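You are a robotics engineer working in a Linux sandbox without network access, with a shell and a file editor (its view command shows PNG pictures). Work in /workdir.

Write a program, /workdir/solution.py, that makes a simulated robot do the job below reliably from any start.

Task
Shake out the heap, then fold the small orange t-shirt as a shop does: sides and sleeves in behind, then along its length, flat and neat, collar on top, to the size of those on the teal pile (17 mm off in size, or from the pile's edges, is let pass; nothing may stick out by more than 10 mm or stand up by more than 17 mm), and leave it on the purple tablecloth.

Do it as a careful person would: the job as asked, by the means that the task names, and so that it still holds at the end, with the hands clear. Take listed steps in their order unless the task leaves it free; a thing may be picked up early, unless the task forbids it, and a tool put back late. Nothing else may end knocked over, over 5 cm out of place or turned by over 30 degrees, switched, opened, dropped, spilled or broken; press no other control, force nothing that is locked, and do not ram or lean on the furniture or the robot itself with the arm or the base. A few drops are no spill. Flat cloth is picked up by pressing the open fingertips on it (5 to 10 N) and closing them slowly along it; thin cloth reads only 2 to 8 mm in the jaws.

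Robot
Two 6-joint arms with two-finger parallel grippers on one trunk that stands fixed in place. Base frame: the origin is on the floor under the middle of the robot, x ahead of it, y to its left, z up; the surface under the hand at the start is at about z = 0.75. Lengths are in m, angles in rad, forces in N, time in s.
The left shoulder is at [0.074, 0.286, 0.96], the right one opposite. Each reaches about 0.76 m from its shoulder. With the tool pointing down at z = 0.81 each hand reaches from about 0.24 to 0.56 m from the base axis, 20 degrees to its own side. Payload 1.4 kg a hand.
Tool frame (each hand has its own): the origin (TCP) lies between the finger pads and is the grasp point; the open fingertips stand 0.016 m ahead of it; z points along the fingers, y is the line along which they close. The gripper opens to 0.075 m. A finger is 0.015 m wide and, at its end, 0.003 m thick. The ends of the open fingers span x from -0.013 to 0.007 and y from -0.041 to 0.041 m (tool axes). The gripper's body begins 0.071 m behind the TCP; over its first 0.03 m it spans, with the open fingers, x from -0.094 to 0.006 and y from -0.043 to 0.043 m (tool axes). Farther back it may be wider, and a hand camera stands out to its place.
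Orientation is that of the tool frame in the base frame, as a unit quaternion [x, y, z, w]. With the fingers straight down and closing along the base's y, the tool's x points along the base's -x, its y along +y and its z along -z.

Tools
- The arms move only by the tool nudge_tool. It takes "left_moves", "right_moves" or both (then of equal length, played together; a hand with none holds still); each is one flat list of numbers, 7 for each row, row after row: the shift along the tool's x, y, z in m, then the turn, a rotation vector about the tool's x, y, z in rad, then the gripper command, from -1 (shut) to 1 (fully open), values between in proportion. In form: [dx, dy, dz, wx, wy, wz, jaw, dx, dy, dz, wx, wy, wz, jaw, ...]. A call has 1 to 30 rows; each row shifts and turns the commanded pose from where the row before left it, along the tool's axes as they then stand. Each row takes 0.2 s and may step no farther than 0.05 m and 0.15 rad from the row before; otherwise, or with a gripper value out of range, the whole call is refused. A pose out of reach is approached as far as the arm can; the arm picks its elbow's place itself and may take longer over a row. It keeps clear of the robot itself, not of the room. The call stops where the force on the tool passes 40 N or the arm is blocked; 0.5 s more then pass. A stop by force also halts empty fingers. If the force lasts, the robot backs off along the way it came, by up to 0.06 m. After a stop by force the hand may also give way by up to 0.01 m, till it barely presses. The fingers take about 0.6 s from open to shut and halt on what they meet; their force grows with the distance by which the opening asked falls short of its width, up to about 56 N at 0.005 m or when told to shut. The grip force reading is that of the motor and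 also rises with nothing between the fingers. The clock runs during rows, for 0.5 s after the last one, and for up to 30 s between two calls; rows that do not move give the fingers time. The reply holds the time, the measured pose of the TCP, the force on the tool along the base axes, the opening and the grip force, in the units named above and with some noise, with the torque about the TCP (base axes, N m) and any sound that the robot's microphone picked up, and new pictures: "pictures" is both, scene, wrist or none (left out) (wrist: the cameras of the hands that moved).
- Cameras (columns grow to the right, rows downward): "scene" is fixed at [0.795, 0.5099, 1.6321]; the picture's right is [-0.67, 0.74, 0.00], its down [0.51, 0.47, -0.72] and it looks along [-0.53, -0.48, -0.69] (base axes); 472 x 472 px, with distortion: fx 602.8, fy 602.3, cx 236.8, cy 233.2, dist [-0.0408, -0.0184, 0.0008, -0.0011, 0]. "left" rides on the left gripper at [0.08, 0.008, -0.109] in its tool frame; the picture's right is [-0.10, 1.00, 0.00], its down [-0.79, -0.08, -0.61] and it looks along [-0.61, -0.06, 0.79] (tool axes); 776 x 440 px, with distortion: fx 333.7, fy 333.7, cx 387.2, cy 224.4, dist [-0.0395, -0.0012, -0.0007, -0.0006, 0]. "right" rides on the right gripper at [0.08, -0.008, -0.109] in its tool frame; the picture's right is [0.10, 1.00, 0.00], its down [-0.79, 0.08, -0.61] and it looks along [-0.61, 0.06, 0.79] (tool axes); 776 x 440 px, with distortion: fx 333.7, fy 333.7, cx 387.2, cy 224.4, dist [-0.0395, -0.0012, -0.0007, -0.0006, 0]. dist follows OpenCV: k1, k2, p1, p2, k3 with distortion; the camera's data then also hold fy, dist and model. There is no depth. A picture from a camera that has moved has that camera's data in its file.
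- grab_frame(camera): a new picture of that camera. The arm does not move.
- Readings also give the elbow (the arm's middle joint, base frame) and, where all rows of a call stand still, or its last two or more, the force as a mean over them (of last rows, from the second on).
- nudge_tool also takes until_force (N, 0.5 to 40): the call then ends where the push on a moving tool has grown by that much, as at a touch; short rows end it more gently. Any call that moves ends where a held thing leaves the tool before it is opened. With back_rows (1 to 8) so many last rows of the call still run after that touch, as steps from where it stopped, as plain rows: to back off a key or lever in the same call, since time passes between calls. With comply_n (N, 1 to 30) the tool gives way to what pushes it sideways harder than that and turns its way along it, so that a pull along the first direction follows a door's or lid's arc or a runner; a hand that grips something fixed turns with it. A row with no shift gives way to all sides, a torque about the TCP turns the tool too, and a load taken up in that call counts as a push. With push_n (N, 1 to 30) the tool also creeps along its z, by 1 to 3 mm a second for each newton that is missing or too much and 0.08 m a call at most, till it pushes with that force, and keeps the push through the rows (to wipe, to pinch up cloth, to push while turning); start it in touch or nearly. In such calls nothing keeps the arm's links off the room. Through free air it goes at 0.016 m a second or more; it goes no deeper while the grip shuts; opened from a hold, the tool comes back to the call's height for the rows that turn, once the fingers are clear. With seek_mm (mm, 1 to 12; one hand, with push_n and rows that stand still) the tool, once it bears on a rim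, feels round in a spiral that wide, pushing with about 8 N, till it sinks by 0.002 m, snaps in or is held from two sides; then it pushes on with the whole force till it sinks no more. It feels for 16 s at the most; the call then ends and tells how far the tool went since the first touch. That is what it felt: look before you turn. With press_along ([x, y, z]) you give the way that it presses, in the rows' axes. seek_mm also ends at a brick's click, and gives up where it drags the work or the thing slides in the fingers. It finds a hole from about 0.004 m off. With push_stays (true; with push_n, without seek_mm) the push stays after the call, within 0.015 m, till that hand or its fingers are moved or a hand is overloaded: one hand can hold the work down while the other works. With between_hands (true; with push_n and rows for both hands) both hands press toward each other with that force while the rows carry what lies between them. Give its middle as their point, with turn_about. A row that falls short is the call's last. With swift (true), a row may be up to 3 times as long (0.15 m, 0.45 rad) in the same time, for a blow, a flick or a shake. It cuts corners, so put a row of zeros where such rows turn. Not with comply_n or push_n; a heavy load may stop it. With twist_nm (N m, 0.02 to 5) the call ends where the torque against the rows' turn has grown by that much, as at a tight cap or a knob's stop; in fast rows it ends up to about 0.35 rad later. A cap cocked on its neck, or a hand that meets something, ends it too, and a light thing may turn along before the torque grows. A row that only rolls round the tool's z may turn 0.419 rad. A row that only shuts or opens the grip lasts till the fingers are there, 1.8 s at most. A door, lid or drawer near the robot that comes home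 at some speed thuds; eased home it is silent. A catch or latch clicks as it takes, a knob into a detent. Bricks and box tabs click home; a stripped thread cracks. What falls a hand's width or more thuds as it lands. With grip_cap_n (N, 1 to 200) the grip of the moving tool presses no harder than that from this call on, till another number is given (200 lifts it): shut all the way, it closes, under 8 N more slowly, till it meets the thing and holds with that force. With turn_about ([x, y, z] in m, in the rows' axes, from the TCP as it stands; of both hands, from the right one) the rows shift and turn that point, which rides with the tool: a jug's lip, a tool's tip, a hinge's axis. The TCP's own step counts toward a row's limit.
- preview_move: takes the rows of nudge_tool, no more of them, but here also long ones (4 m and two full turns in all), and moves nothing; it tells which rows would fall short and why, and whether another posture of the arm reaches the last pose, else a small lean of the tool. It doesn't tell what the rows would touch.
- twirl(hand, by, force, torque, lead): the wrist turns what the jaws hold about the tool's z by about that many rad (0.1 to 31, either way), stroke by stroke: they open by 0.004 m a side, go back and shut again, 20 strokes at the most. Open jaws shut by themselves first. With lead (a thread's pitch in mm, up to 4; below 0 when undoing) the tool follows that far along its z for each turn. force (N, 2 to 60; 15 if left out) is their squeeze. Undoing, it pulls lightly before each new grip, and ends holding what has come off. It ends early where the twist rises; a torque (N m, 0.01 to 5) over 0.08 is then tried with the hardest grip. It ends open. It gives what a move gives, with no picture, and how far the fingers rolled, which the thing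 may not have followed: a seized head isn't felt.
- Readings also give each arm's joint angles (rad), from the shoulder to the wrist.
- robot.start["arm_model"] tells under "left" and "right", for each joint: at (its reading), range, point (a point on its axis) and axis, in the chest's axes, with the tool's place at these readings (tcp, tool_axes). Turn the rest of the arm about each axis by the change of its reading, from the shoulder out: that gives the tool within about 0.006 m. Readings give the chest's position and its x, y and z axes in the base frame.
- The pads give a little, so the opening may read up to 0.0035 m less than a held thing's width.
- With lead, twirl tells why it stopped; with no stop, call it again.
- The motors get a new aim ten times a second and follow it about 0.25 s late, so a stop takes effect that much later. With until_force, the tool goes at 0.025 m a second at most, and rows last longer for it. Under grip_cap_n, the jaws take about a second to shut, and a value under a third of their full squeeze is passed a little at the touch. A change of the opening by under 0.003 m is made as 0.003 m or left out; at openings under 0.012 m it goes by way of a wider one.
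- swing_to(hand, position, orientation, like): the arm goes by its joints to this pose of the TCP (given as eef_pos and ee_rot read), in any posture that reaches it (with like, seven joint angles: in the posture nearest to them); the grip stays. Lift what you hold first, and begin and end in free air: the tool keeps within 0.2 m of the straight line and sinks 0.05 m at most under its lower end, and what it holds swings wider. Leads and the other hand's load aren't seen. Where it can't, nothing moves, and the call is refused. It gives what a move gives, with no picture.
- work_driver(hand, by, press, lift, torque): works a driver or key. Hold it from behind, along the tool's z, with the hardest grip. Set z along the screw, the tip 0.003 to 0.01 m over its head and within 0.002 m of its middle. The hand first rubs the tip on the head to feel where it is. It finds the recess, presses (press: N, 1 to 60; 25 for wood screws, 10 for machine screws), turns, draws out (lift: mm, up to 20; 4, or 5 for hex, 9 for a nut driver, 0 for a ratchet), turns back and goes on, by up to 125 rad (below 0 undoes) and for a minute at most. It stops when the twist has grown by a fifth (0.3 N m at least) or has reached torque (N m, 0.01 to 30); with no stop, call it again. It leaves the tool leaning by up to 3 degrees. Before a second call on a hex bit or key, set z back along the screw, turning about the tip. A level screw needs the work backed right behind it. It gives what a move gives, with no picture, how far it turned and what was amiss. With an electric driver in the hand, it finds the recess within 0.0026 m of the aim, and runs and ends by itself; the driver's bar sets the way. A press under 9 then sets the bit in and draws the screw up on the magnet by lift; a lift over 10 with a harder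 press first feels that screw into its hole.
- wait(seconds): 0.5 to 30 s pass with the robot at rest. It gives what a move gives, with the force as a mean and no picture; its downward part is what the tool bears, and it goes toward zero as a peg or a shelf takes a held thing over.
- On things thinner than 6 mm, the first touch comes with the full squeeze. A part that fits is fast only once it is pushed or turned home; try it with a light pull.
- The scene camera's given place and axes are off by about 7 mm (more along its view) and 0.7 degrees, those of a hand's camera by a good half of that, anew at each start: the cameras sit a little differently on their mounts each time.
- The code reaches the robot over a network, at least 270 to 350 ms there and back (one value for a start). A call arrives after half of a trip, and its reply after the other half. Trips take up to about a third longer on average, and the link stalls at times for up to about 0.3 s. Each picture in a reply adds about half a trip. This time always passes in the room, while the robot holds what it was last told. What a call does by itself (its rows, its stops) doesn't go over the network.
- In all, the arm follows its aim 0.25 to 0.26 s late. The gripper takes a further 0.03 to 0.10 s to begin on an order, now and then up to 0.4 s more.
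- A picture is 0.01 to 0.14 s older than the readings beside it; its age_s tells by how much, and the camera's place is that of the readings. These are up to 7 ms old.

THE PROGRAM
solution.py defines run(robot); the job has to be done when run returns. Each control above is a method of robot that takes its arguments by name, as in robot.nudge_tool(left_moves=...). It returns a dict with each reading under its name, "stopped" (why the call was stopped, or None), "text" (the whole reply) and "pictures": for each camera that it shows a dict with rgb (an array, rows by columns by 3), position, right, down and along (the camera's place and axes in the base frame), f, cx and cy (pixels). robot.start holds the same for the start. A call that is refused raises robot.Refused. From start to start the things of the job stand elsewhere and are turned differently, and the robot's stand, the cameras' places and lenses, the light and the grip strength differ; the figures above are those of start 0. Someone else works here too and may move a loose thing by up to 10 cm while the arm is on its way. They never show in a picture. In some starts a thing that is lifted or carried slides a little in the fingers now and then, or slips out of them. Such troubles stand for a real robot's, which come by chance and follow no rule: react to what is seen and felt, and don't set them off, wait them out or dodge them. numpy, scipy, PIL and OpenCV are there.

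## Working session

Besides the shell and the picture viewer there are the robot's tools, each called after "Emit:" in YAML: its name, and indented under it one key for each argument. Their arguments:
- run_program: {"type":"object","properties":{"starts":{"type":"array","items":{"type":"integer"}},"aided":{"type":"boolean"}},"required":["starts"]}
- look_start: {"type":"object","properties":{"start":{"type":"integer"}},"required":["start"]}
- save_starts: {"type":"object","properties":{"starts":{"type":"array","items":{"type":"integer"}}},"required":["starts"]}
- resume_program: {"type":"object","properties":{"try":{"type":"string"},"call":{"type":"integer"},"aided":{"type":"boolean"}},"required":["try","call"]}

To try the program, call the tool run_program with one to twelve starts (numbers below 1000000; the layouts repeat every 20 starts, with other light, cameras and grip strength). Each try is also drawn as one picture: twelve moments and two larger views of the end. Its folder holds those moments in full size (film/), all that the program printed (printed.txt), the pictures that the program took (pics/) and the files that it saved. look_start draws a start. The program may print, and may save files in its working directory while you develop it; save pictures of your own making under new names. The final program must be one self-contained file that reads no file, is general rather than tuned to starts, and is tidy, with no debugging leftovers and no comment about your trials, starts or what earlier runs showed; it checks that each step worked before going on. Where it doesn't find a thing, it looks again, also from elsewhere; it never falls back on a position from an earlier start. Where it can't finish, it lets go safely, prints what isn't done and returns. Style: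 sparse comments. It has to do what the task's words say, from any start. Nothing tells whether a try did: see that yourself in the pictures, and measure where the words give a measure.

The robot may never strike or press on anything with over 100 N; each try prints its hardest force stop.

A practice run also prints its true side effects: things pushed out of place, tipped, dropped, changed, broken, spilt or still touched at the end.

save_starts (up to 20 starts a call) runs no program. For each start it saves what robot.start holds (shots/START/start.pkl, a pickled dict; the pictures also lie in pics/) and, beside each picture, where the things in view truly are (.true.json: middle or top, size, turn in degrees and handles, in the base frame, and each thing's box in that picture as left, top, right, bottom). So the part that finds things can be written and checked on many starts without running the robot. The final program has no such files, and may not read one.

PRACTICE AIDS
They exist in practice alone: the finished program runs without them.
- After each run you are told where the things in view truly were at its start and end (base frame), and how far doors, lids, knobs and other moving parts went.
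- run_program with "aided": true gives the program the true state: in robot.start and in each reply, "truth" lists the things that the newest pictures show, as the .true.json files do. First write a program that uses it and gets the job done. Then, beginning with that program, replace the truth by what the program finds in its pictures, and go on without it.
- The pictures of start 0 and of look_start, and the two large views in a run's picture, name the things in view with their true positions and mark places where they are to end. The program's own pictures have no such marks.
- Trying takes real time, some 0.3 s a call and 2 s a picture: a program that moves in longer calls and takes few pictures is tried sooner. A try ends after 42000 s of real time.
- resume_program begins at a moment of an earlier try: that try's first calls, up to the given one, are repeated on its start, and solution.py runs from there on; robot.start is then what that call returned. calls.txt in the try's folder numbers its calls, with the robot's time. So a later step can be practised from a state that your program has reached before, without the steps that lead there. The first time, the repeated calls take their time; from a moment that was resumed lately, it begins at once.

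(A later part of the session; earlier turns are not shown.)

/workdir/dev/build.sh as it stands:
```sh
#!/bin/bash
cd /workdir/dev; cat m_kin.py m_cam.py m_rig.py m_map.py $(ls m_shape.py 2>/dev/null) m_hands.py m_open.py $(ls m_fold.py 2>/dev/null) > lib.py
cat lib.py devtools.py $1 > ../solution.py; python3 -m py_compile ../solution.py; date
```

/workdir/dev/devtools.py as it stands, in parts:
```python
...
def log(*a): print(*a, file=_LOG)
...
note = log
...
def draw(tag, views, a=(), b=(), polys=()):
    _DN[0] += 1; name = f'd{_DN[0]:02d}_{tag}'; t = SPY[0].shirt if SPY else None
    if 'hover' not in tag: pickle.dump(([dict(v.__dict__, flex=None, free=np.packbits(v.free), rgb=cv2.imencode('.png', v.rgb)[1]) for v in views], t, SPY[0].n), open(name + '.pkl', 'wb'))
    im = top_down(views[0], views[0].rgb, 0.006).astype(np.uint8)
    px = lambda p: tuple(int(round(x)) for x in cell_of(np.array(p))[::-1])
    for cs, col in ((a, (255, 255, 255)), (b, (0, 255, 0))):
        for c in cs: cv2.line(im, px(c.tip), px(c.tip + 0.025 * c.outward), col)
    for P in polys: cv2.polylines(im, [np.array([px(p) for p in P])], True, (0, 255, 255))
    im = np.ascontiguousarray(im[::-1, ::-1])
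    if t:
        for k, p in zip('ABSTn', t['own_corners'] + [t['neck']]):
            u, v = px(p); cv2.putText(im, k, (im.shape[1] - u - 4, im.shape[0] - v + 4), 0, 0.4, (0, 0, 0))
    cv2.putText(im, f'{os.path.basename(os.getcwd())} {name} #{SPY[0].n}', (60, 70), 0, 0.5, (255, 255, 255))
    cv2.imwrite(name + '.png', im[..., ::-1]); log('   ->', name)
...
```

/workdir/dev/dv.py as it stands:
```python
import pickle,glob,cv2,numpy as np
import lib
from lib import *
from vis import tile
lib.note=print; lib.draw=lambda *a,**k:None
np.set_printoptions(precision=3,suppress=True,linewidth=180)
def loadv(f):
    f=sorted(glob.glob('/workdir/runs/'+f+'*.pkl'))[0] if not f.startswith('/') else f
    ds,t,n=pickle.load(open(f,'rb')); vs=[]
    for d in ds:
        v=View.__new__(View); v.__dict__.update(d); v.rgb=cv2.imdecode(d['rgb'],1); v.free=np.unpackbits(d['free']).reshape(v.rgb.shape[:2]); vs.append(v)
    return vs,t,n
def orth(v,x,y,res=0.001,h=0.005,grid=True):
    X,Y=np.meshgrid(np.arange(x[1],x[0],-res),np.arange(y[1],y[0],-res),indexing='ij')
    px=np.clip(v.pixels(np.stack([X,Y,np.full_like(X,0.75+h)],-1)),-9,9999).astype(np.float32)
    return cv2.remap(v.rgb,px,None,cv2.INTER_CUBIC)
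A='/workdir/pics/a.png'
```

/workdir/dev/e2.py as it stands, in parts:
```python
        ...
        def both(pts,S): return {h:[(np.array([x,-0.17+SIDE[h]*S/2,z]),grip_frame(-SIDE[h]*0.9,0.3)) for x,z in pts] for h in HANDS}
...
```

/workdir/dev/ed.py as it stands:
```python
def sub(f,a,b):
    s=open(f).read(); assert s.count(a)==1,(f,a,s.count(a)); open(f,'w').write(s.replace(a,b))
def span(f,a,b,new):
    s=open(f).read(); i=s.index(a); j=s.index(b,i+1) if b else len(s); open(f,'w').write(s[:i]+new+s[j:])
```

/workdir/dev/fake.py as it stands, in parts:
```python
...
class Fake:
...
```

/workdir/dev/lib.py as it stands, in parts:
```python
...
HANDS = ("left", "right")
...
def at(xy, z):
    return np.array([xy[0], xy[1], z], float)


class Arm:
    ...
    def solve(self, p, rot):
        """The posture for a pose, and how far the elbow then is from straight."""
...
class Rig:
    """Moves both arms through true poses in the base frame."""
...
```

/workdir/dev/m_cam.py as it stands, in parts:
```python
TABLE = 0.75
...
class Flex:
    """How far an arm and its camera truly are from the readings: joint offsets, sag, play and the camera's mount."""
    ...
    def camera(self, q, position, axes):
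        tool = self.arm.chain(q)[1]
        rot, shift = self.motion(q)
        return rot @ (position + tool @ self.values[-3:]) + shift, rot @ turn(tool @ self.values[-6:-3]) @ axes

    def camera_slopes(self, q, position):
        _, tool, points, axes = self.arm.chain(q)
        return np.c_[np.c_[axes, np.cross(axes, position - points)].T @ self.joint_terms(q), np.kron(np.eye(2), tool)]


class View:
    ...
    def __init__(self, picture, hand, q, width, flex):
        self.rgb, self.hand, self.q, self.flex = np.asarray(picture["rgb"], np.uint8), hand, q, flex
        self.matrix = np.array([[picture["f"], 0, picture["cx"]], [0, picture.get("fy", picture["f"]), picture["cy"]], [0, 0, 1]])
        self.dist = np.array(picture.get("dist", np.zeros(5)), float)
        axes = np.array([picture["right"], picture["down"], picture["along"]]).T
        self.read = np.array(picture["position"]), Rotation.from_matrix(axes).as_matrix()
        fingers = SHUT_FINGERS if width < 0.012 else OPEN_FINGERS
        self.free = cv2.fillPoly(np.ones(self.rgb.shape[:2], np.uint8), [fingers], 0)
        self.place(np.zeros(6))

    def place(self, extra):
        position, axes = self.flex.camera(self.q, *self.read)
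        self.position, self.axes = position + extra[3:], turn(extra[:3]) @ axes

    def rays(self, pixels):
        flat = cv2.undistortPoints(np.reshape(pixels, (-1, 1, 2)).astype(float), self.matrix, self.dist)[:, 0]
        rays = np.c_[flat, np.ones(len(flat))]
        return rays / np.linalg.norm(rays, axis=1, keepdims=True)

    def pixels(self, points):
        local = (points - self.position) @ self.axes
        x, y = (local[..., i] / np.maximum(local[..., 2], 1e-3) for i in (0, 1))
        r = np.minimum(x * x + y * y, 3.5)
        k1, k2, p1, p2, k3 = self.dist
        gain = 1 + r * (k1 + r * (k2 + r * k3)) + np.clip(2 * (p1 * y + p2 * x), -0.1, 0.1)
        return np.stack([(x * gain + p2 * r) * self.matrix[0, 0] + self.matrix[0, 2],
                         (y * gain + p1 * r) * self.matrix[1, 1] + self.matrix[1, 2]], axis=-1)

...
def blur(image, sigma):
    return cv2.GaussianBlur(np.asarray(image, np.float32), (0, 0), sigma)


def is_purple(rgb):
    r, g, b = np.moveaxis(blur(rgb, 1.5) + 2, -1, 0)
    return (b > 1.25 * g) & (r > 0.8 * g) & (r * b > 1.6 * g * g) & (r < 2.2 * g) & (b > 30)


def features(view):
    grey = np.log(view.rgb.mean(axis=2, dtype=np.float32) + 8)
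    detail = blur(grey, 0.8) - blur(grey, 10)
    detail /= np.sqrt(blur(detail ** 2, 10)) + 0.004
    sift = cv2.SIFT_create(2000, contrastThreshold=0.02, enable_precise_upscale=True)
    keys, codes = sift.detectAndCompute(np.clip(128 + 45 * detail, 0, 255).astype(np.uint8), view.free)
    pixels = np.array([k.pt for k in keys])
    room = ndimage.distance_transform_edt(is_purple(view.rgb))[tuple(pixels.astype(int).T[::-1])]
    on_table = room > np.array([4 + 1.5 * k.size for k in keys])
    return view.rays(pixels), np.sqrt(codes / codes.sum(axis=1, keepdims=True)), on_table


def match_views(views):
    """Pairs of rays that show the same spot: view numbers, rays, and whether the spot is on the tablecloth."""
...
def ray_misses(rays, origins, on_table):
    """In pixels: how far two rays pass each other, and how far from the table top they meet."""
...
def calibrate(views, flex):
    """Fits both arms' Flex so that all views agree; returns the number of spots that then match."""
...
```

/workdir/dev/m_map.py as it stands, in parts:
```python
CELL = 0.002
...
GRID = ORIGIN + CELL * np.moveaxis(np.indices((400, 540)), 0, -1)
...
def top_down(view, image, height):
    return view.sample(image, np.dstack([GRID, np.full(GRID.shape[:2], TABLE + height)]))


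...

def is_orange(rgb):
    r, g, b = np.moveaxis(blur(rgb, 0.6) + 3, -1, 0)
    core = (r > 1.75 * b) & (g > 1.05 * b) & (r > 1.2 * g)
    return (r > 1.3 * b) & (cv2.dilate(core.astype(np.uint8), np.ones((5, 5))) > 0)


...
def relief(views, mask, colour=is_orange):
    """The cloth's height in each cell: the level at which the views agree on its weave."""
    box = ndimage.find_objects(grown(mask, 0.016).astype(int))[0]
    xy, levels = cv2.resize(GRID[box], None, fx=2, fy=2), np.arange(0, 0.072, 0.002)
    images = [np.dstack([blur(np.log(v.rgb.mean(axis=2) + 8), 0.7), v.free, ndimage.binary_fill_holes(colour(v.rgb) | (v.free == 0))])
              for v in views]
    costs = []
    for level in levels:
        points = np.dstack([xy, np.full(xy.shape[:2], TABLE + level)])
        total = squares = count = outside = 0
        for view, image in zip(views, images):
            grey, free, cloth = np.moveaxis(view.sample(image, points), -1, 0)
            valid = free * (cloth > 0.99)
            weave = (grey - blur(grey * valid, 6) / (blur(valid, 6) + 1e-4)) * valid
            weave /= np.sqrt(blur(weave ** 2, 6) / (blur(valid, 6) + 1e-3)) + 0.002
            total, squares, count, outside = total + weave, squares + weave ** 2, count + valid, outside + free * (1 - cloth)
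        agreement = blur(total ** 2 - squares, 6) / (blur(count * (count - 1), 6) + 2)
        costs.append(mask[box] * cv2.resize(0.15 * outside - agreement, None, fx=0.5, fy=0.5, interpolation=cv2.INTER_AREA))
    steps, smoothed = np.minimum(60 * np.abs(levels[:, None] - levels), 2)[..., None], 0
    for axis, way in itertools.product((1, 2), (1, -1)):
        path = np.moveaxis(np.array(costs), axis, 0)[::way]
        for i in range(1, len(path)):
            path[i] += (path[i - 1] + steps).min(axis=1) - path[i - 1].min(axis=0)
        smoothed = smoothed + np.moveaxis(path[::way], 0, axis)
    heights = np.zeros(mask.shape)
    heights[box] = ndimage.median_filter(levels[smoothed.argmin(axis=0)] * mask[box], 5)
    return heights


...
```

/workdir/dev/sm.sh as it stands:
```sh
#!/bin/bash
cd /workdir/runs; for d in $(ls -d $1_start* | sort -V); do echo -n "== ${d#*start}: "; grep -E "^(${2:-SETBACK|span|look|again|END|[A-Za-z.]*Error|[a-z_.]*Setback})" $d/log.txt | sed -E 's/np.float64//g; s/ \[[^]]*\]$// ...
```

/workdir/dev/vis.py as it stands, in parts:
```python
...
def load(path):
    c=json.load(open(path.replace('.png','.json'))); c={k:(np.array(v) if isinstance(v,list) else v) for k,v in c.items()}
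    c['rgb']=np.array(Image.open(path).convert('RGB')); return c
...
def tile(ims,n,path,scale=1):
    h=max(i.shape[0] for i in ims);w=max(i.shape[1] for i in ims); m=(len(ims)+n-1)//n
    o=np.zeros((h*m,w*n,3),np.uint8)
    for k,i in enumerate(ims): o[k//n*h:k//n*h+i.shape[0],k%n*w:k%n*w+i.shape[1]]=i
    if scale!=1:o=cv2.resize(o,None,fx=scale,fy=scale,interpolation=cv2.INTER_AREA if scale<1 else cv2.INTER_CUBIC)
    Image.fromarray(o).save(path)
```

View /workdir/pics/a.png

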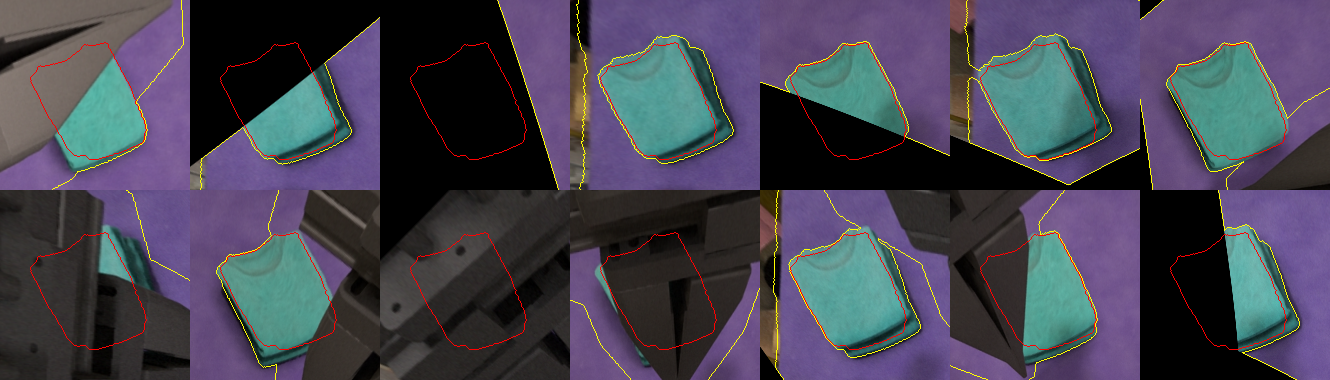

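```bash
cd /workdir/dev; cat > t_c3.py <<'E'
from dv import *
import sys
for f in sorted(glob.glob(f'/workdir/runs/{sys.argv[1]}_*/d*_fold.pkl')):
    vs,t,n=loadv(f); pairs,rays,on=match_views(vs)
    world=np.einsum("nkij,nkj->nki",np.array([v.axes for v in vs])[pairs],rays); m=ray_misses(world,np.array([v.position for v in vs])[pairs],on)
    cross=pairs.sum(1)%2==1; a=m[:len(pairs)]; o=m[len(pairs):]; md=lambda x:round(float(np.median(x)),1) if len(x) else None
    sharp=[round(float(np.std(blur(v.rgb[...,0],0.7)-blur(v.rgb[...,0],1.5))),2) for v in vs[2:4]]
    print(f.split('/')[3],'same',(~cross).sum(),md(abs(a[~cross])),'cross',cross.sum(),md(abs(a[cross])),'table',on.sum(),md(o[~cross[on]]),md(o[cross[on]]),sharp)
E
python3 t_c3.py 014
```

```text
014_start10 same 316 1.3 cross 29 0.4 table 127 -0.4 1.2 [2.9, 2.62]
014_start11 same 247 0.9 cross 20 1.1 table 43 -0.3 58.3 [3.04, 2.35]
014_start13 same 236 0.8 cross 11 0.3 table 73 0.8 -0.2 [2.18, 3.02]
014_start14 same 356 1.0 cross 28 0.6 table 136 -1.3 0.3 [3.34, 2.24]
014_start2 same 224 0.6 cross 0 None table 67 0.7 None [2.85, 3.31]
014_start3 same 214 1.0 cross 27 0.7 table 50 0.4 1.3 [2.78, 3.02]
014_start4 same 340 0.9 cross 49 1.1 table 152 -0.4 0.5 [2.98, 2.37]
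014_start6 same 371 1.1 cross 65 0.4 table 181 0.3 0.7 [3.36, 2.17]
014_start7 same 373 0.6 cross 72 0.4 table 172 -0.3 0.2 [3.22, 2.77]
014_start8 same 232 0.5 cross 21 0.4 table 68 0.1 0.7 [2.32, 2.68]
014_start9 same 174 0.8 cross 10 9.1 table 32 -1.1 6.2 [3.02, 2.64]
```

```bash
cd /workdir/dev; cat > t_c4.py <<'E'
from dv import *
import sys
# shifts between ortho views of the tablecloth, by patch correlation
def weave(v):
    g=np.log(v.rgb.mean(axis=2)+8); ok=top_down(v,cv2.erode(is_purple(v.rgb)*v.free,np.ones((9,9))),0)>0.99
    t=top_down(v,blur(g,0.8),0); d=(t-blur(t*ok,5)/(blur(ok,5)+1e-4))*ok
    return (d/(np.sqrt(blur(d*d,8)/(blur(ok,8)+1e-3))+0.002)).astype(np.float32),ok
def shifts(a,b,r=20,s=12):
    (A_,oa),(B,ob)=a,b; out=[]; both=cv2.blur((oa&ob).astype(np.float32),(2*r+1,)*2)
    for i in range(r+s,400-r-s,r):
        for j in range(r+s,540-r-s,r):
            if both[i,j]>0.7:
                c=cv2.matchTemplate(B[i-r-s:i+r+s+1,j-r-s:j+r+s+1],A_[i-r:i+r+1,j-r:j+r+1],cv2.TM_CCORR_NORMED)
                k=np.unravel_index(c.argmax(),c.shape); out.append((*GRID[i,j],(k[0]-s)*2,(k[1]-s)*2,c.max(),c.max()/c.std()))
    return np.reshape(out,(-1,6))
if __name__=='__main__':
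  for f in sorted(glob.glob(f'/workdir/runs/{sys.argv[1]}_*/d*_fold.pkl')):
    vs,t,n=loadv(f); W=[weave(v) for v in vs]; o=''
    for i,j in ((0,1),(2,3),(4,5),(0,5),(1,4)):
        s=shifts(W[i],W[j]); g=s[s[:,5]>4.5]; o+=f' | {len(g)}/{len(s)} {np.median(g[:,2:4],axis=0) if len(g) else ""}'
    print(f.split('/')[3],o)
E
python3 t_c4.py 014
```

```text
014_start10  | 7/103 [ 2. -6.] | 5/43 [ 0. 10.] | 7/31 [2. 2.] | 0/38  | 4/69 [2. 0.]
014_start11  | 1/103 [ 0. -2.] | 0/39  | 4/41 [4. 8.] | 1/41 [2. 2.] | 2/76 [ 0. -4.]
014_start13  | 2/101 [-2.  0.] | 7/39 [0. 4.] | 4/41 [1. 0.] | 0/40  | 1/76 [0. 4.]
014_start14  | 2/99 [-1.  0.] | 2/40 [ 0. 12.] | 1/37 [2. 6.] | 0/39  | 0/73 
014_start2  | 0/102  | 2/53 [10.  8.] | 6/41 [7. 8.] | 0/46  | 0/77 
014_start3  | 2/103 [ 0. -2.] | 6/46 [ 0. 10.] | 6/36 [1. 6.] | 0/37  | 1/69 [0. 2.]
014_start4  | 6/104 [ 4. -2.] | 6/42 [-1.  6.] | 3/22 [0. 2.] | 1/33 [2. 0.] | 0/58 
014_start6  | 8/98 [ 0. -2.] | 2/36 [-2.  9.] | 8/31 [0. 2.] | 3/35 [0. 2.] | 4/60 [2. 2.]
014_start7  | 7/100 [ 2. -2.] | 6/39 [-2.  6.] | 10/31 [0. 3.] | 0/35  | 3/60 [2. 0.]
014_start8  | 1/109 [-2.  0.] | 1/53 [-2.  4.] | 2/34 [0. 3.] | 0/38  | 0/71 
014_start9  | 6/98 [ 17. -10.] | 6/42 [16.  0.] | 9/36 [18. -4.] | 2/39 [22. -6.] | 1/71 [-18.   4.]
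```

```bash
cd /workdir/dev; cat > t_c5.py <<'E'
from dv import *
from fake import Fake
import sys,time
def groups(run,k,tags):
    rig=Rig(Fake(k%20)); G=[]
    for tag in tags:
        fs=sorted(glob.glob(f'/workdir/runs/{run}_start{k}/d*{tag}.pkl'))
        if not fs: continue
        vs=loadv(fs[0])[0]
        for v in vs: v.flex=rig.flex[v.hand]; v.place(np.zeros(6))
        G.append(vs)
    return rig,G
if __name__=='__main__':
  for k in (9,8,5):
    rig,(vs,)=groups('014',k,['01_look']); pairs,rays,on=match_views(vs); calibrate(vs,rig.flex)
    world=np.einsum("nkij,nkj->nki",np.array([v.axes for v in vs])[pairs],rays); m=ray_misses(world,np.array([v.position for v in vs])[pairs],on)[:len(pairs)]
    print(k,' '.join(f"{'X' if (i+j)%2 else ''}{i}-{j}:{(abs(m[s])<1.5).sum()}/{s.sum()}({on[s].sum()})" for i,j in np.unique(pairs,axis=0) for s in [(pairs==[i,j]).all(1)]))
E
python3 t_c5.py; python3 - <<'E'
import sys; sys.path.insert(0,'/workdir/dev')
from dv import *
vs=loadv('014_start9/d01_look')[0]; tile([v.rgb for v in vs],4,A,0.5)
E
```

```text
9 0-2:49/50(15) 0-4:9/13(5) 0-6:8/12(6) 0-10:9/12(10) 1-3:31/32(4) 1-9:21/25(1) 1-11:19/21(1) 2-4:18/21(3) 2-6:9/14(8) 3-5:8/10(0) 3-9:9/11(0) 3-11:15/17(1) 4-6:15/18(2) 4-8:17/17(1) 4-10:3/10(2) 4-12:8/11(1) 5-9:5/10(1) 6-8:12/15(2) 6-10:4/11(2) 6-12:9/12(0) 8-10:14/17(2) 8-12:4/11(0) 9-11:10/15(1) 10-12:48/48(8) 11-13:14/17(2) X12-13:9/15(1)
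8 X0-1:8/10(8) 0-2:41/43(5) 0-4:10/14(1) 0-10:8/10(4) 1-3:45/48(8) 1-5:22/24(18) 1-7:36/37(37) 1-9:51/52(16) 1-11:13/16(2) 1-13:13/15(8) 2-4:16/20(0) 2-6:14/17(1) 2-12:8/12(0) 3-5:14/19(6) 3-7:6/11(7) 3-9:11/13(0) 3-11:17/17(0) X4-5:6/11(0) 4-6:11/13(1) 4-8:7/10(2) 4-10:9/12(1) 4-12:9/12(2) 5-7:19/21(19) 5-9:12/18(1) X5-10:9/12(2) 5-11:8/12(0) 5-13:25/25(19) 6-8:12/13(0) 6-12:12/15(1) X6-13:10/13(0) 7-9:5/11(7) 7-13:12/15(3) 8-10:11/15(3) X8-11:2/10(5) 9-11:12/14(5) 9-13:7/11(10) 10-12:31/32(0) 11-13:33/34(17) X12-13:21/23(9)
5 X0-1:40/40(40) 0-2:80/80(40) X0-3:6/13(5) 0-4:26/27(17) X0-5:12/16(6) 0-6:11/15(11) X0-7:21/22(21) 0-8:26/30(22) X0-9:8/11(8) 0-10:44/45(40) X0-11:11/12(12) 0-12:6/10(6) X0-13:15/15(14) X1-2:13/15(13) 1-3:52/52(12) 1-5:31/34(29) X1-6:4/11(6) 1-7:39/40(40) 1-9:63/67(40) X1-10:10/13(10) 1-11:50/51(18) 1-13:17/17(15) 2-4:61/64(37) X2-5:7/11(0) 2-6:24/26(15) 2-8:7/10(7) 2-10:16/19(17) 2-12:20/22(12) X2-13:9/10(3) 3-5:33/33(17) 3-7:15/17(11) 3-9:19/19(0) 3-11:28/29(2) 3-13:7/10(2) X4-5:7/11(2) 4-6:58/58(33) 4-8:19/21(6) 4-10:20/21(11) 4-12:32/34(21) 5-7:34/35(33) 5-9:24/27(12) X5-10:11/16(11) 5-11:19/22(0) 5-13:46/47(38) X6-7:4/11(2) 6-8:36/40(2) 6-10:12/16(1) 6-12:30/30(1) X7-8:14/18(18) 7-9:38/40(40) X7-10:21/24(24) 7-11:26/27(26) X7-12:6/10(2) 7-13:33/36(23) X8-9:10/15(10) 8-10:38/39(18) 8-12:7/12(1) 9-11:33/34(21) 9-13:10/13(10) X10-11:23/24(24) 10-12:78/79(39) X10-13:6/11(6) 11-13:71/71(40) X12-13:52/52(40)
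```

View /workdir/pics/a.png

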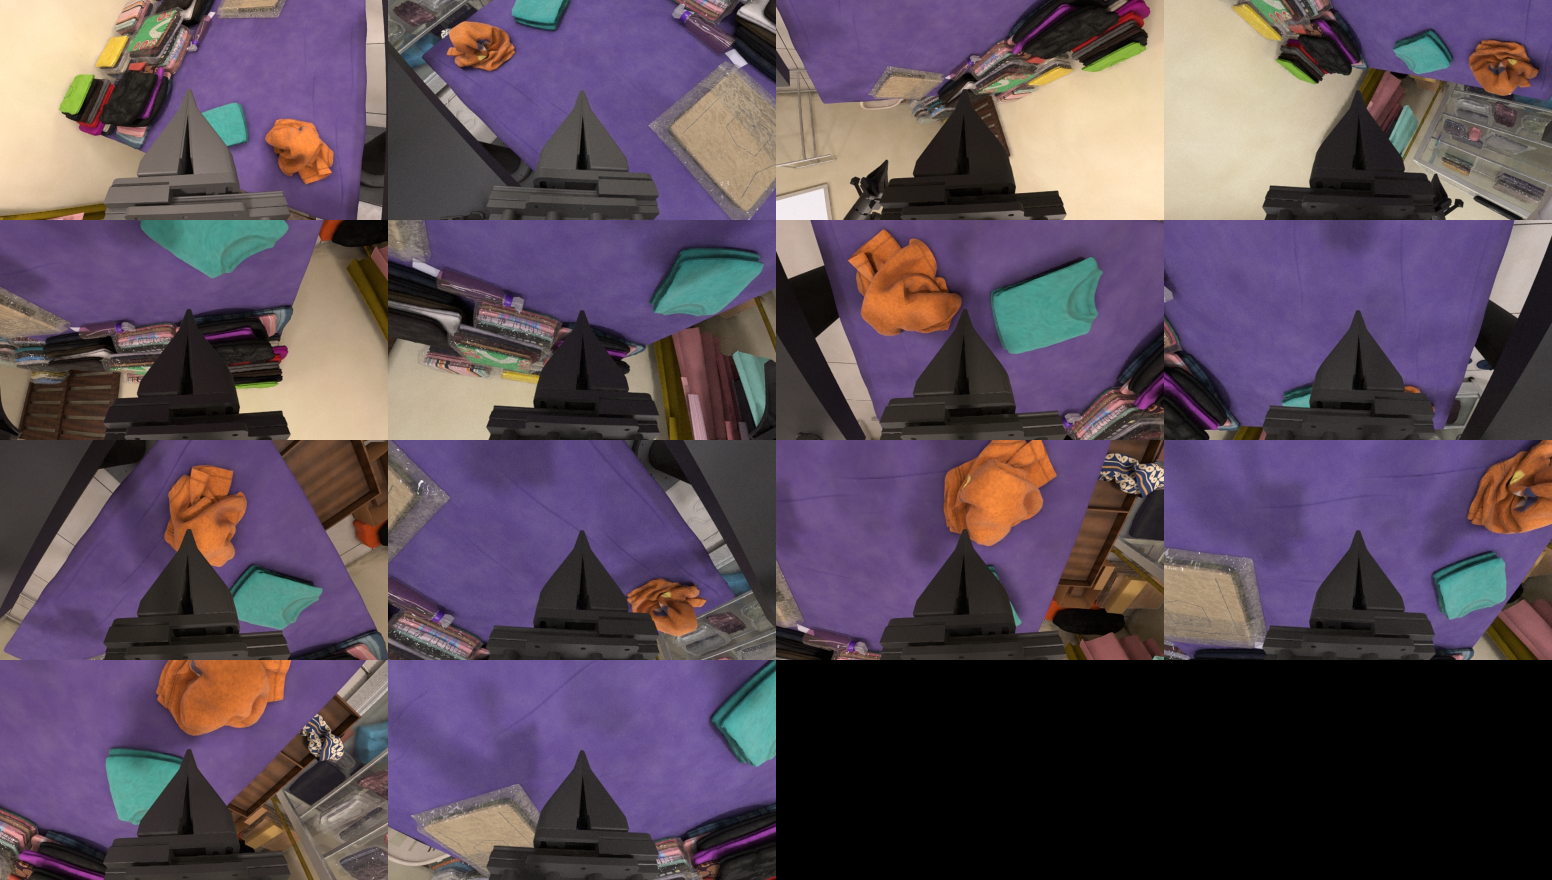

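```bash
cd /workdir/dev; cat > t_c6.py <<'E'
from dv import *
import time
def weave(v,lo,hi):
    ok=top_down(v,cv2.erode(is_purple(v.rgb)*v.free,np.ones((9,9))),0)>0.99
    ok&=np.linalg.norm(GRID-v.position[:2],axis=2)<1.6*(v.position[2]-TABLE)
    t=top_down(v,blur(np.log(v.rgb.mean(axis=2)+8),0.8),0)*ok; d=(blur(t,lo)/(blur(ok,lo)+1e-6)-blur(t,hi)/(blur(ok,hi)+1e-6))*ok
    return (d/(np.sqrt(blur(d*d,10)/(blur(ok,10)+1e-3))+0.001)).astype(np.float32),ok
def shifts(a,b,r,s=14):
    (A_,oa),(B,ob)=a,b; out=[]; both=cv2.blur((oa&ob).astype(np.float32),(2*r+1,)*2)
    for i in range(r+s,400-r-s,25):
        for j in range(r+s,540-r-s,25):
            if both[i,j]>0.6:
                c=cv2.matchTemplate(B[i-r-s:i+r+s+1,j-r-s:j+r+s+1],A_[i-r:i+r+1,j-r:j+r+1],cv2.TM_CCORR_NORMED)
                k=np.unravel_index(c.argmax(),c.shape); out.append((*GRID[i,j],(k[0]-s)*2,(k[1]-s)*2,c.max()))
    return np.reshape(out,(-1,5))
for k in (9,8):
  vs=loadv(f'014_start{k}/d01_look')[0]
  for lo,hi,r in ((0.7,3,24),(1,4,24),(1.5,5,24),(2,8,24),(1,10,24),(1.5,5,32)):
    t0=time.time(); W=[weave(v,lo,hi) for v in vs]; R=[]
    for i,j in itertools.combinations(range(14),2):
        s=shifts(W[i],W[j],r)
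        if len(s)<6: continue
        near=np.linalg.norm(s[:,None,:2]-s[:,:2],axis=2); same=np.linalg.norm(s[:,None,2:4]-s[:,2:4],axis=2)<5
        R+=list(zip(s[:,4],((near>0.07)&(near<0.15)&same).sum(1)>=2))
    R=np.array(R); print(k,lo,hi,r,len(R),R[:,1].sum(),[(t,int((R[:,0]>t).sum()),round(R[R[:,0]>t,1].mean(),2)) for t in (0.25,0.35,0.45)],round(time.time()-t0,1))
E
python3 t_c6.py | sed 's/np.float64//g'
```

```text
9 0.7 3 24 1844 1807.0 [(0.25, 1814, (0.98)), (0.35, 1591, (0.99)), (0.45, 1009, (0.99))] 2.0
9 1 4 24 1844 1799.0 [(0.25, 1835, (0.98)), (0.35, 1787, (0.99)), (0.45, 1624, (0.99))] 1.9
9 1.5 5 24 1844 1783.0 [(0.25, 1835, (0.97)), (0.35, 1791, (0.98)), (0.45, 1696, (0.99))] 2.3
9 2 8 24 1844 1646.0 [(0.25, 1819, (0.9)), (0.35, 1763, (0.92)), (0.45, 1632, (0.95))] 2.6
9 1 10 24 1844 1645.0 [(0.25, 1810, (0.9)), (0.35, 1723, (0.92)), (0.45, 1567, (0.95))] 2.5
9 1.5 5 32 1720 1688.0 [(0.25, 1716, (0.98)), (0.35, 1686, (0.99)), (0.45, 1598, (0.99))] 2.7
8 0.7 3 24 1968 1925.0 [(0.25, 1966, (0.98)), (0.35, 1876, (0.98)), (0.45, 1573, (0.98))] 2.3
8 1 4 24 1968 1921.0 [(0.25, 1968, (0.98)), (0.35, 1956, (0.98)), (0.45, 1863, (0.98))] 2.1
8 1.5 5 24 1968 1907.0 [(0.25, 1966, (0.97)), (0.35, 1944, (0.97)), (0.45, 1885, (0.97))] 1.8
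8 2 8 24 1968 1744.0 [(0.25, 1943, (0.9)), (0.35, 1896, (0.9)), (0.45, 1789, (0.92))] 2.3
8 1 10 24 1968 1747.0 [(0.25, 1938, (0.9)), (0.35, 1865, (0.91)), (0.45, 1746, (0.93))] 2.5
8 1.5 5 32 1765 1732.0 [(0.25, 1764, (0.98)), (0.35, 1753, (0.98)), (0.45, 1720, (0.98))] 2.6
```

```bash
cd /workdir/dev; python3 - <<'E'
from ed import *
m=open('m_map.py').read(); i=m.index('def is_orange'); head=m[:i]; open('m_map.py','w').write('\n\n'+m[i:])
span('m_cam.py','def features(view):',None,head.lstrip('\n')+'''def weave_of(view, scale=1.0):
    """The tablecloth's texture as the view shows it from above; zero where it is hidden."""
    clear = top_down(view, cv2.erode(is_purple(view.rgb) * view.free, np.ones((9, 9))), 0) > 0.99
    clear &= np.linalg.norm(GRID - view.position[:2], axis=2) < 1.6 * (view.position[2] - TABLE)
    grey = top_down(view, view.grey, 0) * clear
    fine, coarse = (blur(grey, s * scale) / (blur(clear, s * scale) + 1e-6) * clear for s in (1, 4))
    return (fine - coarse) / (np.sqrt(blur((fine - coarse) ** 2, 10) / (blur(clear, 10) + 1e-3)) + 0.001)


def same_patches(a, b, reach, half=24):
    """Pairs of points on the table around which two weaves look the same."""
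    reach, found = round(reach / CELL), []
    shared = cv2.blur(np.float32(a * b != 0), (2 * half + 1,) * 2)[half:-half:half, half:-half:half]
    b = np.pad(b, reach)
    for i, j in half * np.argwhere(shared > 0.5):
        patch, size = a[i:i + 2 * half, j:j + 2 * half], 2 * (half + reach)
        scores = cv2.matchTemplate(b[i:i + size, j:j + size], patch, cv2.TM_CCORR) / np.sum(patch ** 2)
        u, v = np.unravel_index(scores.argmax(), scores.shape)
        if scores[u, v] > 0.3 and 0 < min(u, v) and max(u, v) < 2 * reach:
            fine = [(s[0] - s[2]) / (2 * (s[0] + s[2]) - 4 * s[1] - 1e-6) for s in (scores[u - 1:u + 2, v], scores[u, v - 1:v + 2])]
            point = GRID[i, j] + CELL * np.argwhere(patch).mean(axis=0)
            found.append([at(point, TABLE), at(point + CELL * (np.add([u, v], fine) - reach), TABLE)])
    return np.reshape(found, (-1, 2, 3)).swapaxes(0, 1)


def landing(view, rays):
    """Where the view's rays meet the table, and how that changes as the camera turns or shifts."""
    rays = rays @ view.axes.T
    ways = rays * (TABLE - view.position[2]) / rays[:, 2:]
    moves = np.concatenate([np.cross(np.eye(3), ways[:, None]), np.tile(np.eye(3), (len(rays), 1, 1))], axis=1)
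    moves -= moves[..., 2:] * (rays / rays[:, 2:])[:, None]
    return (view.position + ways)[:, :2], moves[..., :2].swapaxes(1, 2)


def improved(values, spread, misses, slopes, scale):
    """One robust least-squares step for values that are expected within their spread of zero."""
    weights = np.repeat(1 / (1 + np.sum(misses ** 2, axis=1) / scale ** 2), 2) / max(scale / 2, 0.0015) ** 2
    slopes = slopes.reshape(-1, len(values)) * spread
    weighted = slopes.T * weights
    return values - spread * np.linalg.solve(weighted @ slopes + np.eye(len(values)), weighted @ misses.ravel() + values / spread)


def calibrate(views, flex):
    """Fits both arms' Flex so that all views agree on the tablecloth; returns the share of patches that then match."""
    size = len(Flex.SPREAD)
    spread = np.r_[Flex.SPREAD, Flex.SPREAD, np.tile([0.002] * 3 + [0.0006] * 3, len(views))]
    links = np.c_[np.zeros((6 * len(views), 2 * size)), np.eye(6 * len(views))].reshape(len(views), 6, -1)
    for link, view in zip(links, views):
        first = size * HANDS.index(view.hand)
        link[:, first:first + size] = view.flex.camera_slopes(view.q, view.position)
    values = np.zeros(len(spread))
    for reach, scale in ((0.09, 1.5), (0.06, 1.3), (0.03, 1), (0.008, 1)):
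        weaves, pairs = [weave_of(view, scale) for view in views], []
        for i, j in itertools.combinations(range(len(views)), 2):
            a, b = same_patches(weaves[i], weaves[j], reach)
            pairs.append(((i, views[i].rays(a)), (j, views[j].rays(b))))
        for tolerance in np.geomspace(reach / 2, reach / 12, 6):
            ends = [[landing(views[i], rays) for i, rays in pair] for pair in pairs]
            misses = np.concatenate([a[0] - b[0] for a, b in ends])
            slopes = np.concatenate([a[1] @ links[i] - b[1] @ links[j] for (a, b), ((i, _), (j, _)) in zip(ends, pairs)])
            values = improved(values, spread, misses, slopes, tolerance)
            flex["left"].values, flex["right"].values = values[:2 * size].reshape(2, size)
            for view, extra in zip(views, values[2 * size:].reshape(-1, 6)):
                view.place(extra)
        note("  cal", len(misses), np.round(np.percentile(np.linalg.norm(misses, axis=1), [25, 50, 90]) * 1000, 1))  # DEV
    return np.mean(np.linalg.norm(misses, axis=1) < 0.002)


def register(view, weave):
    """Corrects the camera's place by the tablecloth's known weave."""
    extra = np.zeros(6)
    for reach in (0.024, 0.008):
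        seen, true = same_patches(weave_of(view), weave, reach)
        rays = view.rays(seen)
        for tolerance in np.geomspace(reach / 2, reach / 8, 4):
            points, slopes = landing(view, rays)
            extra = improved(extra, np.repeat([0.008, 0.002], 3), points - true[:, :2], slopes, tolerance)
            view.place(extra)
''')
span('m_cam.py','    def rays(self, pixels):','    def pixels(','''    def rays(self, points):
        return (points - self.position) @ self.axes

''')
sub('m_cam.py','local = (points - self.position) @ self.axes','local = self.rays(points)')
sub('m_cam.py','        self.matrix = np','        self.grey = blur(np.log(self.rgb.mean(axis=2) + 8), 0.7)\n        self.matrix = np')
sub('m_cam.py','        position, axes = self.flex.camera(self.q, *self.read)\n','        position, axes = self.flex.camera(self.q, *self.read)\n        self.extra = extra\n')
sub('m_map.py','''    images = [np.dstack([blur(np.log(v.rgb.mean(axis=2) + 8), 0.7), v.free, ndimage.binary_fill_holes(colour(v.rgb) | (v.free == 0))])
              for v in views]''','''    images = [np.dstack([v.grey, v.free, ndimage.binary_fill_holes(colour(v.rgb) | (v.free == 0))]) for v in views]''')
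sub('dv.py',"vs.append(v)","v.grey=blur(np.log(v.rgb.mean(axis=2)+8),0.7); vs.append(v)")
sub('devtools.py',"flex=None,","flex=None, grey=None,")
E
./build.sh e8.py; cat > t_c7.py <<'E'
from t_c5 import *
lib.note=lambda *a:print(*a[1:],end=' ')
import os; os.makedirs('cal',exist_ok=True)
for run,k in [a.split(':') for a in sys.argv[1:]]:
    k=int(k); rig,(vs,)=groups(run,k,['01_look']); t0=time.time(); s=calibrate(vs,rig.flex)
    old=pickle.load(open(f'/workdir/runs/{run}_start{k}/cal.pkl','rb'))
    print(k,round(s,2),round(time.time()-t0),'extra',(np.std([v.extra for v in vs],axis=0)*1000).round(1),'dq',*[round(abs(rig.flex[h].values[:6]-old[h][:6]).max(),3) for h in HANDS])
    W=[weave_of(v) for v in vs]; pickle.dump(({h:rig.flex[h].values for h in HANDS},sum(W)/np.maximum(np.count_nonzero(W,axis=0),1).astype(np.float32),[(v.hand,v.q,v.read,v.position,v.axes) for v in vs]),open(f'cal/{run}_{k}.pkl','wb'))
E
export OMP_NUM_THREADS=1 OPENBLAS_NUM_THREADS=1; python3 t_c7.py 014:{9,8,5,2,3,4} 013:{0,1,12} > /tmp/a.txt 2>&1 & python3 t_c7.py 014:{6,7,10,11,13,14} 013:{17,18,19}; wait; cat /tmp/a.txt
```

```text
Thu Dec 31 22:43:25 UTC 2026
2444 [0.7 1.2 3.8] 2658 [0.5 0.8 2.2] 2660 [0.4 0.6 1.5] 2661 [0.3 0.6 1.5] 6 0.95 8 extra [1.7 1.8 2.1 0.3 0.4 0.3] dq 0.011 0.014
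2485 [0.7 1.3 7.8] 2664 [0.5 0.8 2.2] 2709 [0.3 0.6 1.5] 2697 [0.3 0.5 1.5] 7 0.94 9 extra [1.7 1.3 2.  0.3 0.4 0.3] dq 0.011 0.011
2158 [ 1.1  1.9 78. ] 2294 [0.5 0.8 2.2] 2317 [0.4 0.6 1.6] 2344 [0.3 0.6 1.6] 10 0.94 8 extra [2.8 1.7 2.  0.3 0.4 0.3] dq 0.012 0.008
2643 [0.8 1.3 5.4] 2835 [0.6 1.  2.6] 2830 [0.5 0.8 1.8] 2819 [0.4 0.7 1.8] 11 0.92 8 extra [1.2 1.3 1.8 0.3 0.4 0.3] dq 0.005 0.009
2663 [0.7 1.2 4.2] 2760 [0.6 1.1 2.9] 2700 [0.5 0.9 2.1] 2692 [0.5 0.8 2.1] 13 0.88 11 extra [1.2 1.4 1.3 0.2 0.3 0.2] dq 0.011 0.012
2250 [ 1.   1.8 99.1] 2544 [0.5 0.9 2.3] 2596 [0.4 0.6 1.6] 2605 [0.4 0.6 1.6] 14 0.94 8 extra [1.6 1.5 2.6 0.5 0.5 0.3] dq 0.009 0.014
2486 [0.8 1.3 4. ] 2590 [0.6 1.  2.4] 2554 [0.5 0.8 1.9] 2562 [0.5 0.8 2. ] 17 0.91 8 extra [2.3 1.8 1.6 0.3 0.4 0.3] dq 0.012 0.015
2350 [0.9 1.6 7.6] 2509 [0.5 0.9 2.3] 2512 [0.4 0.7 1.7] 2518 [0.4 0.7 1.7] 18 0.93 10 extra [2.1 1.5 2.1 0.4 0.4 0.2] dq 0.01 0.015
2530 [0.8 1.4 4.2] 2540 [0.5 0.9 2.2] 2541 [0.4 0.7 1.7] 2545 [0.4 0.7 1.7] 19 0.94 10 extra [2.  1.6 2.  0.3 0.4 0.3] dq 0.024 0.031
2427 [ 1.1  2.  69.4] 2527 [0.6 1.  2.7] 2482 [0.5 0.8 1.9] 2505 [0.5 0.8 1.9] 9 0.91 8 extra [1.7 1.4 2.  0.3 0.4 0.3] dq 0.024 0.025
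2674 [0.8 1.4 5.5] 2634 [0.6 1.  2.7] 2622 [0.5 0.8 1.9] 2631 [0.4 0.8 2. ] 8 0.9 9 extra [1.5 1.6 2.  0.3 0.3 0.3] dq 0.011 0.014
2436 [ 0.8  1.4 37.6] 2626 [0.4 0.7 2.1] 2629 [0.3 0.5 1.5] 2647 [0.3 0.5 1.5] 5 0.94 10 extra [1.6 1.2 1.9 0.3 0.3 0.3] dq 0.004 0.01
2564 [0.9 1.5 9.6] 2559 [0.6 1.  2.7] 2516 [0.5 0.8 2.2] 2515 [0.4 0.8 2.2] 2 0.88 11 extra [1.4 1.6 2.  0.3 0.4 0.3] dq 0.015 0.013
2652 [0.8 1.5 8.6] 2653 [0.6 1.  2.5] 2640 [0.4 0.8 1.8] 2635 [0.4 0.7 1.8] 3 0.92 11 extra [1.5 1.4 1.8 0.2 0.3 0.3] dq 0.018 0.018
2289 [ 0.9  1.5 53.1] 2337 [0.5 0.8 2.1] 2339 [0.3 0.6 1.5] 2343 [0.3 0.6 1.5] 4 0.95 9 extra [1.6 1.7 1.6 0.2 0.3 0.3] dq 0.01 0.009
2427 [ 0.9  1.5 64.5] 2649 [0.5 0.8 2.4] 2687 [0.4 0.6 1.6] 2680 [0.3 0.6 1.6] 0 0.94 9 extra [1.6 1.5 1.7 0.2 0.4 0.3] dq 0.012 0.013
2680 [0.8 1.4 4. ] 2760 [0.6 0.9 2.4] 2751 [0.5 0.7 1.8] 2757 [0.4 0.7 1.8] 1 0.92 11 extra [1.9 1.5 1.6 0.3 0.4 0.3] dq 0.023 0.016
2500 [0.8 1.3 5.4] 2505 [0.5 0.8 2.2] 2518 [0.4 0.6 1.6] 2525 [0.4 0.6 1.6] 12 0.94 9 extra [1.9 1.4 2.  0.3 0.4 0.2] dq 0.013 0.01
```

```bash
cd /workdir/dev; cat > t_c8.py <<'E'
from t_c5 import *
for k in map(int,sys.argv[1:]):
    rig=Rig(Fake(k)); vals,W,P=pickle.load(open(f'cal/014_{k}.pkl','rb')); E={}; out={}
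    for h in HANDS: rig.flex[h].values=vals[h]
    for f in sorted(glob.glob(f'/workdir/runs/014_start{k}/d*.pkl'))[1:]:
        vs=loadv(f)[0]
        for i,v in enumerate(vs):
            v.flex=rig.flex[v.hand]; v.place(np.zeros(6)); t0=time.time(); register(v,W); dt=time.time()-t0
            E.setdefault((f.split('_')[-1][:-4],i),[]).append(v.extra)
        out[f]=[(v.hand,v.q,v.read,v.position,v.axes) for v in vs]
    pickle.dump(out,open(f'cal/014_{k}_later.pkl','wb'))
    if k in (9,3,14): print(k,round(dt,2),*[f'\n  {a} {(np.mean(e,axis=0)*1000).round(0)} sd {(np.std(e,axis=0)*1000).round(0)[:3]}' for a,e in E.items() if a[0] in('look','fold','held') and (a[0]!='look' or a[1]<2)])
E
export OMP_NUM_THREADS=1 OPENBLAS_NUM_THREADS=1; python3 t_c8.py 9 8 5 2 3 4 > /tmp/a.txt 2>&1 & python3 t_c8.py 6 7 10 11 13 14; wait; cat /tmp/a.txt
```

```text
14 0.2 
  ('look', 0) [ 0. -3. -2.  0.  0. -0.] sd [0. 1. 1.] 
  ('look', 1) [ 3. -2. -3.  0. -1.  0.] sd [0. 0. 2.] 
  ('held', 0) [ 3. -0.  3.  0.  1. -0.] sd [3. 0. 3.] 
  ('held', 1) [-2.  1. -3. -0. -1. -0.] sd [2. 1. 3.] 
  ('fold', 0) [ 0. -2. -4.  0. -1. -0.] sd [0. 0. 0.] 
  ('fold', 1) [ 2. -2. -2.  0. -0.  1.] sd [0. 0. 0.] 
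  ('fold', 2) [ 8.  6.  4.  1.  0. -0.] sd [0. 0. 0.] 
  ('fold', 3) [-11.  -1.   1.  -1.  -0.   0.] sd [0. 0. 0.] 
  ('fold', 4) [4. 4. 2. 0. 1. 0.] sd [0. 0. 0.] 
  ('fold', 5) [-7.  3. -2. -1. -0.  1.] sd [0. 0. 0.]
9 0.23 
  ('look', 0) [-3. -1.  1.  0. -0.  0.] sd [1. 1. 2.] 
  ('look', 1) [ 1. -1. -2.  0.  0. -0.] sd [1. 0. 3.] 
  ('held', 0) [ 5.  3.  1. -1.  1. -1.] sd [0. 0. 0.] 
  ('held', 1) [0. 0. 0. 0. 0. 0.] sd [0. 0. 0.] 
  ('fold', 0) [-3. -1. -1.  0. -1.  0.] sd [0. 0. 0.] 
  ('fold', 1) [ 2. -2.  0.  0.  0. -1.] sd [0. 0. 0.] 
  ('fold', 2) [ 7.  3.  1.  1.  0. -1.] sd [0. 0. 0.] 
  ('fold', 3) [-3. -2. -2. -1. -0.  0.] sd [0. 0. 0.] 
  ('fold', 4) [ 1.  3.  2.  0.  0. -0.] sd [0. 0. 0.] 
  ('fold', 5) [-4. -1. -3. -0.  0.  0.] sd [0. 0. 0.]
3 0.22 
  ('look', 0) [-2. -2.  2.  0.  0. -0.] sd [0. 1. 1.] 
  ('look', 1) [ 3. -2. -1.  1. -0.  0.] sd [1. 1. 1.] 
  ('held', 0) [ 2.  0.  1.  0.  1. -0.] sd [2. 0. 1.] 
  ('held', 1) [0. 0. 0. 0. 0. 0.] sd [0. 0. 0.] 
  ('fold', 0) [-2. -3. -0.  0. -0. -0.] sd [0. 0. 0.] 
  ('fold', 1) [ 4. -1. -1.  1. -0. -0.] sd [0. 0. 0.] 
  ('fold', 2) [ 0.  1.  2. -0.  0.  0.] sd [0. 0. 0.] 
  ('fold', 3) [-7.  1. -4. -0. -1. -1.] sd [0. 0. 0.] 
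  ('fold', 4) [ 0.  1.  1.  0. -1.  0.] sd [0. 0. 0.] 
  ('fold', 5) [-4.  1. -1. -0. -0. -0.] sd [0. 0. 0.]
```

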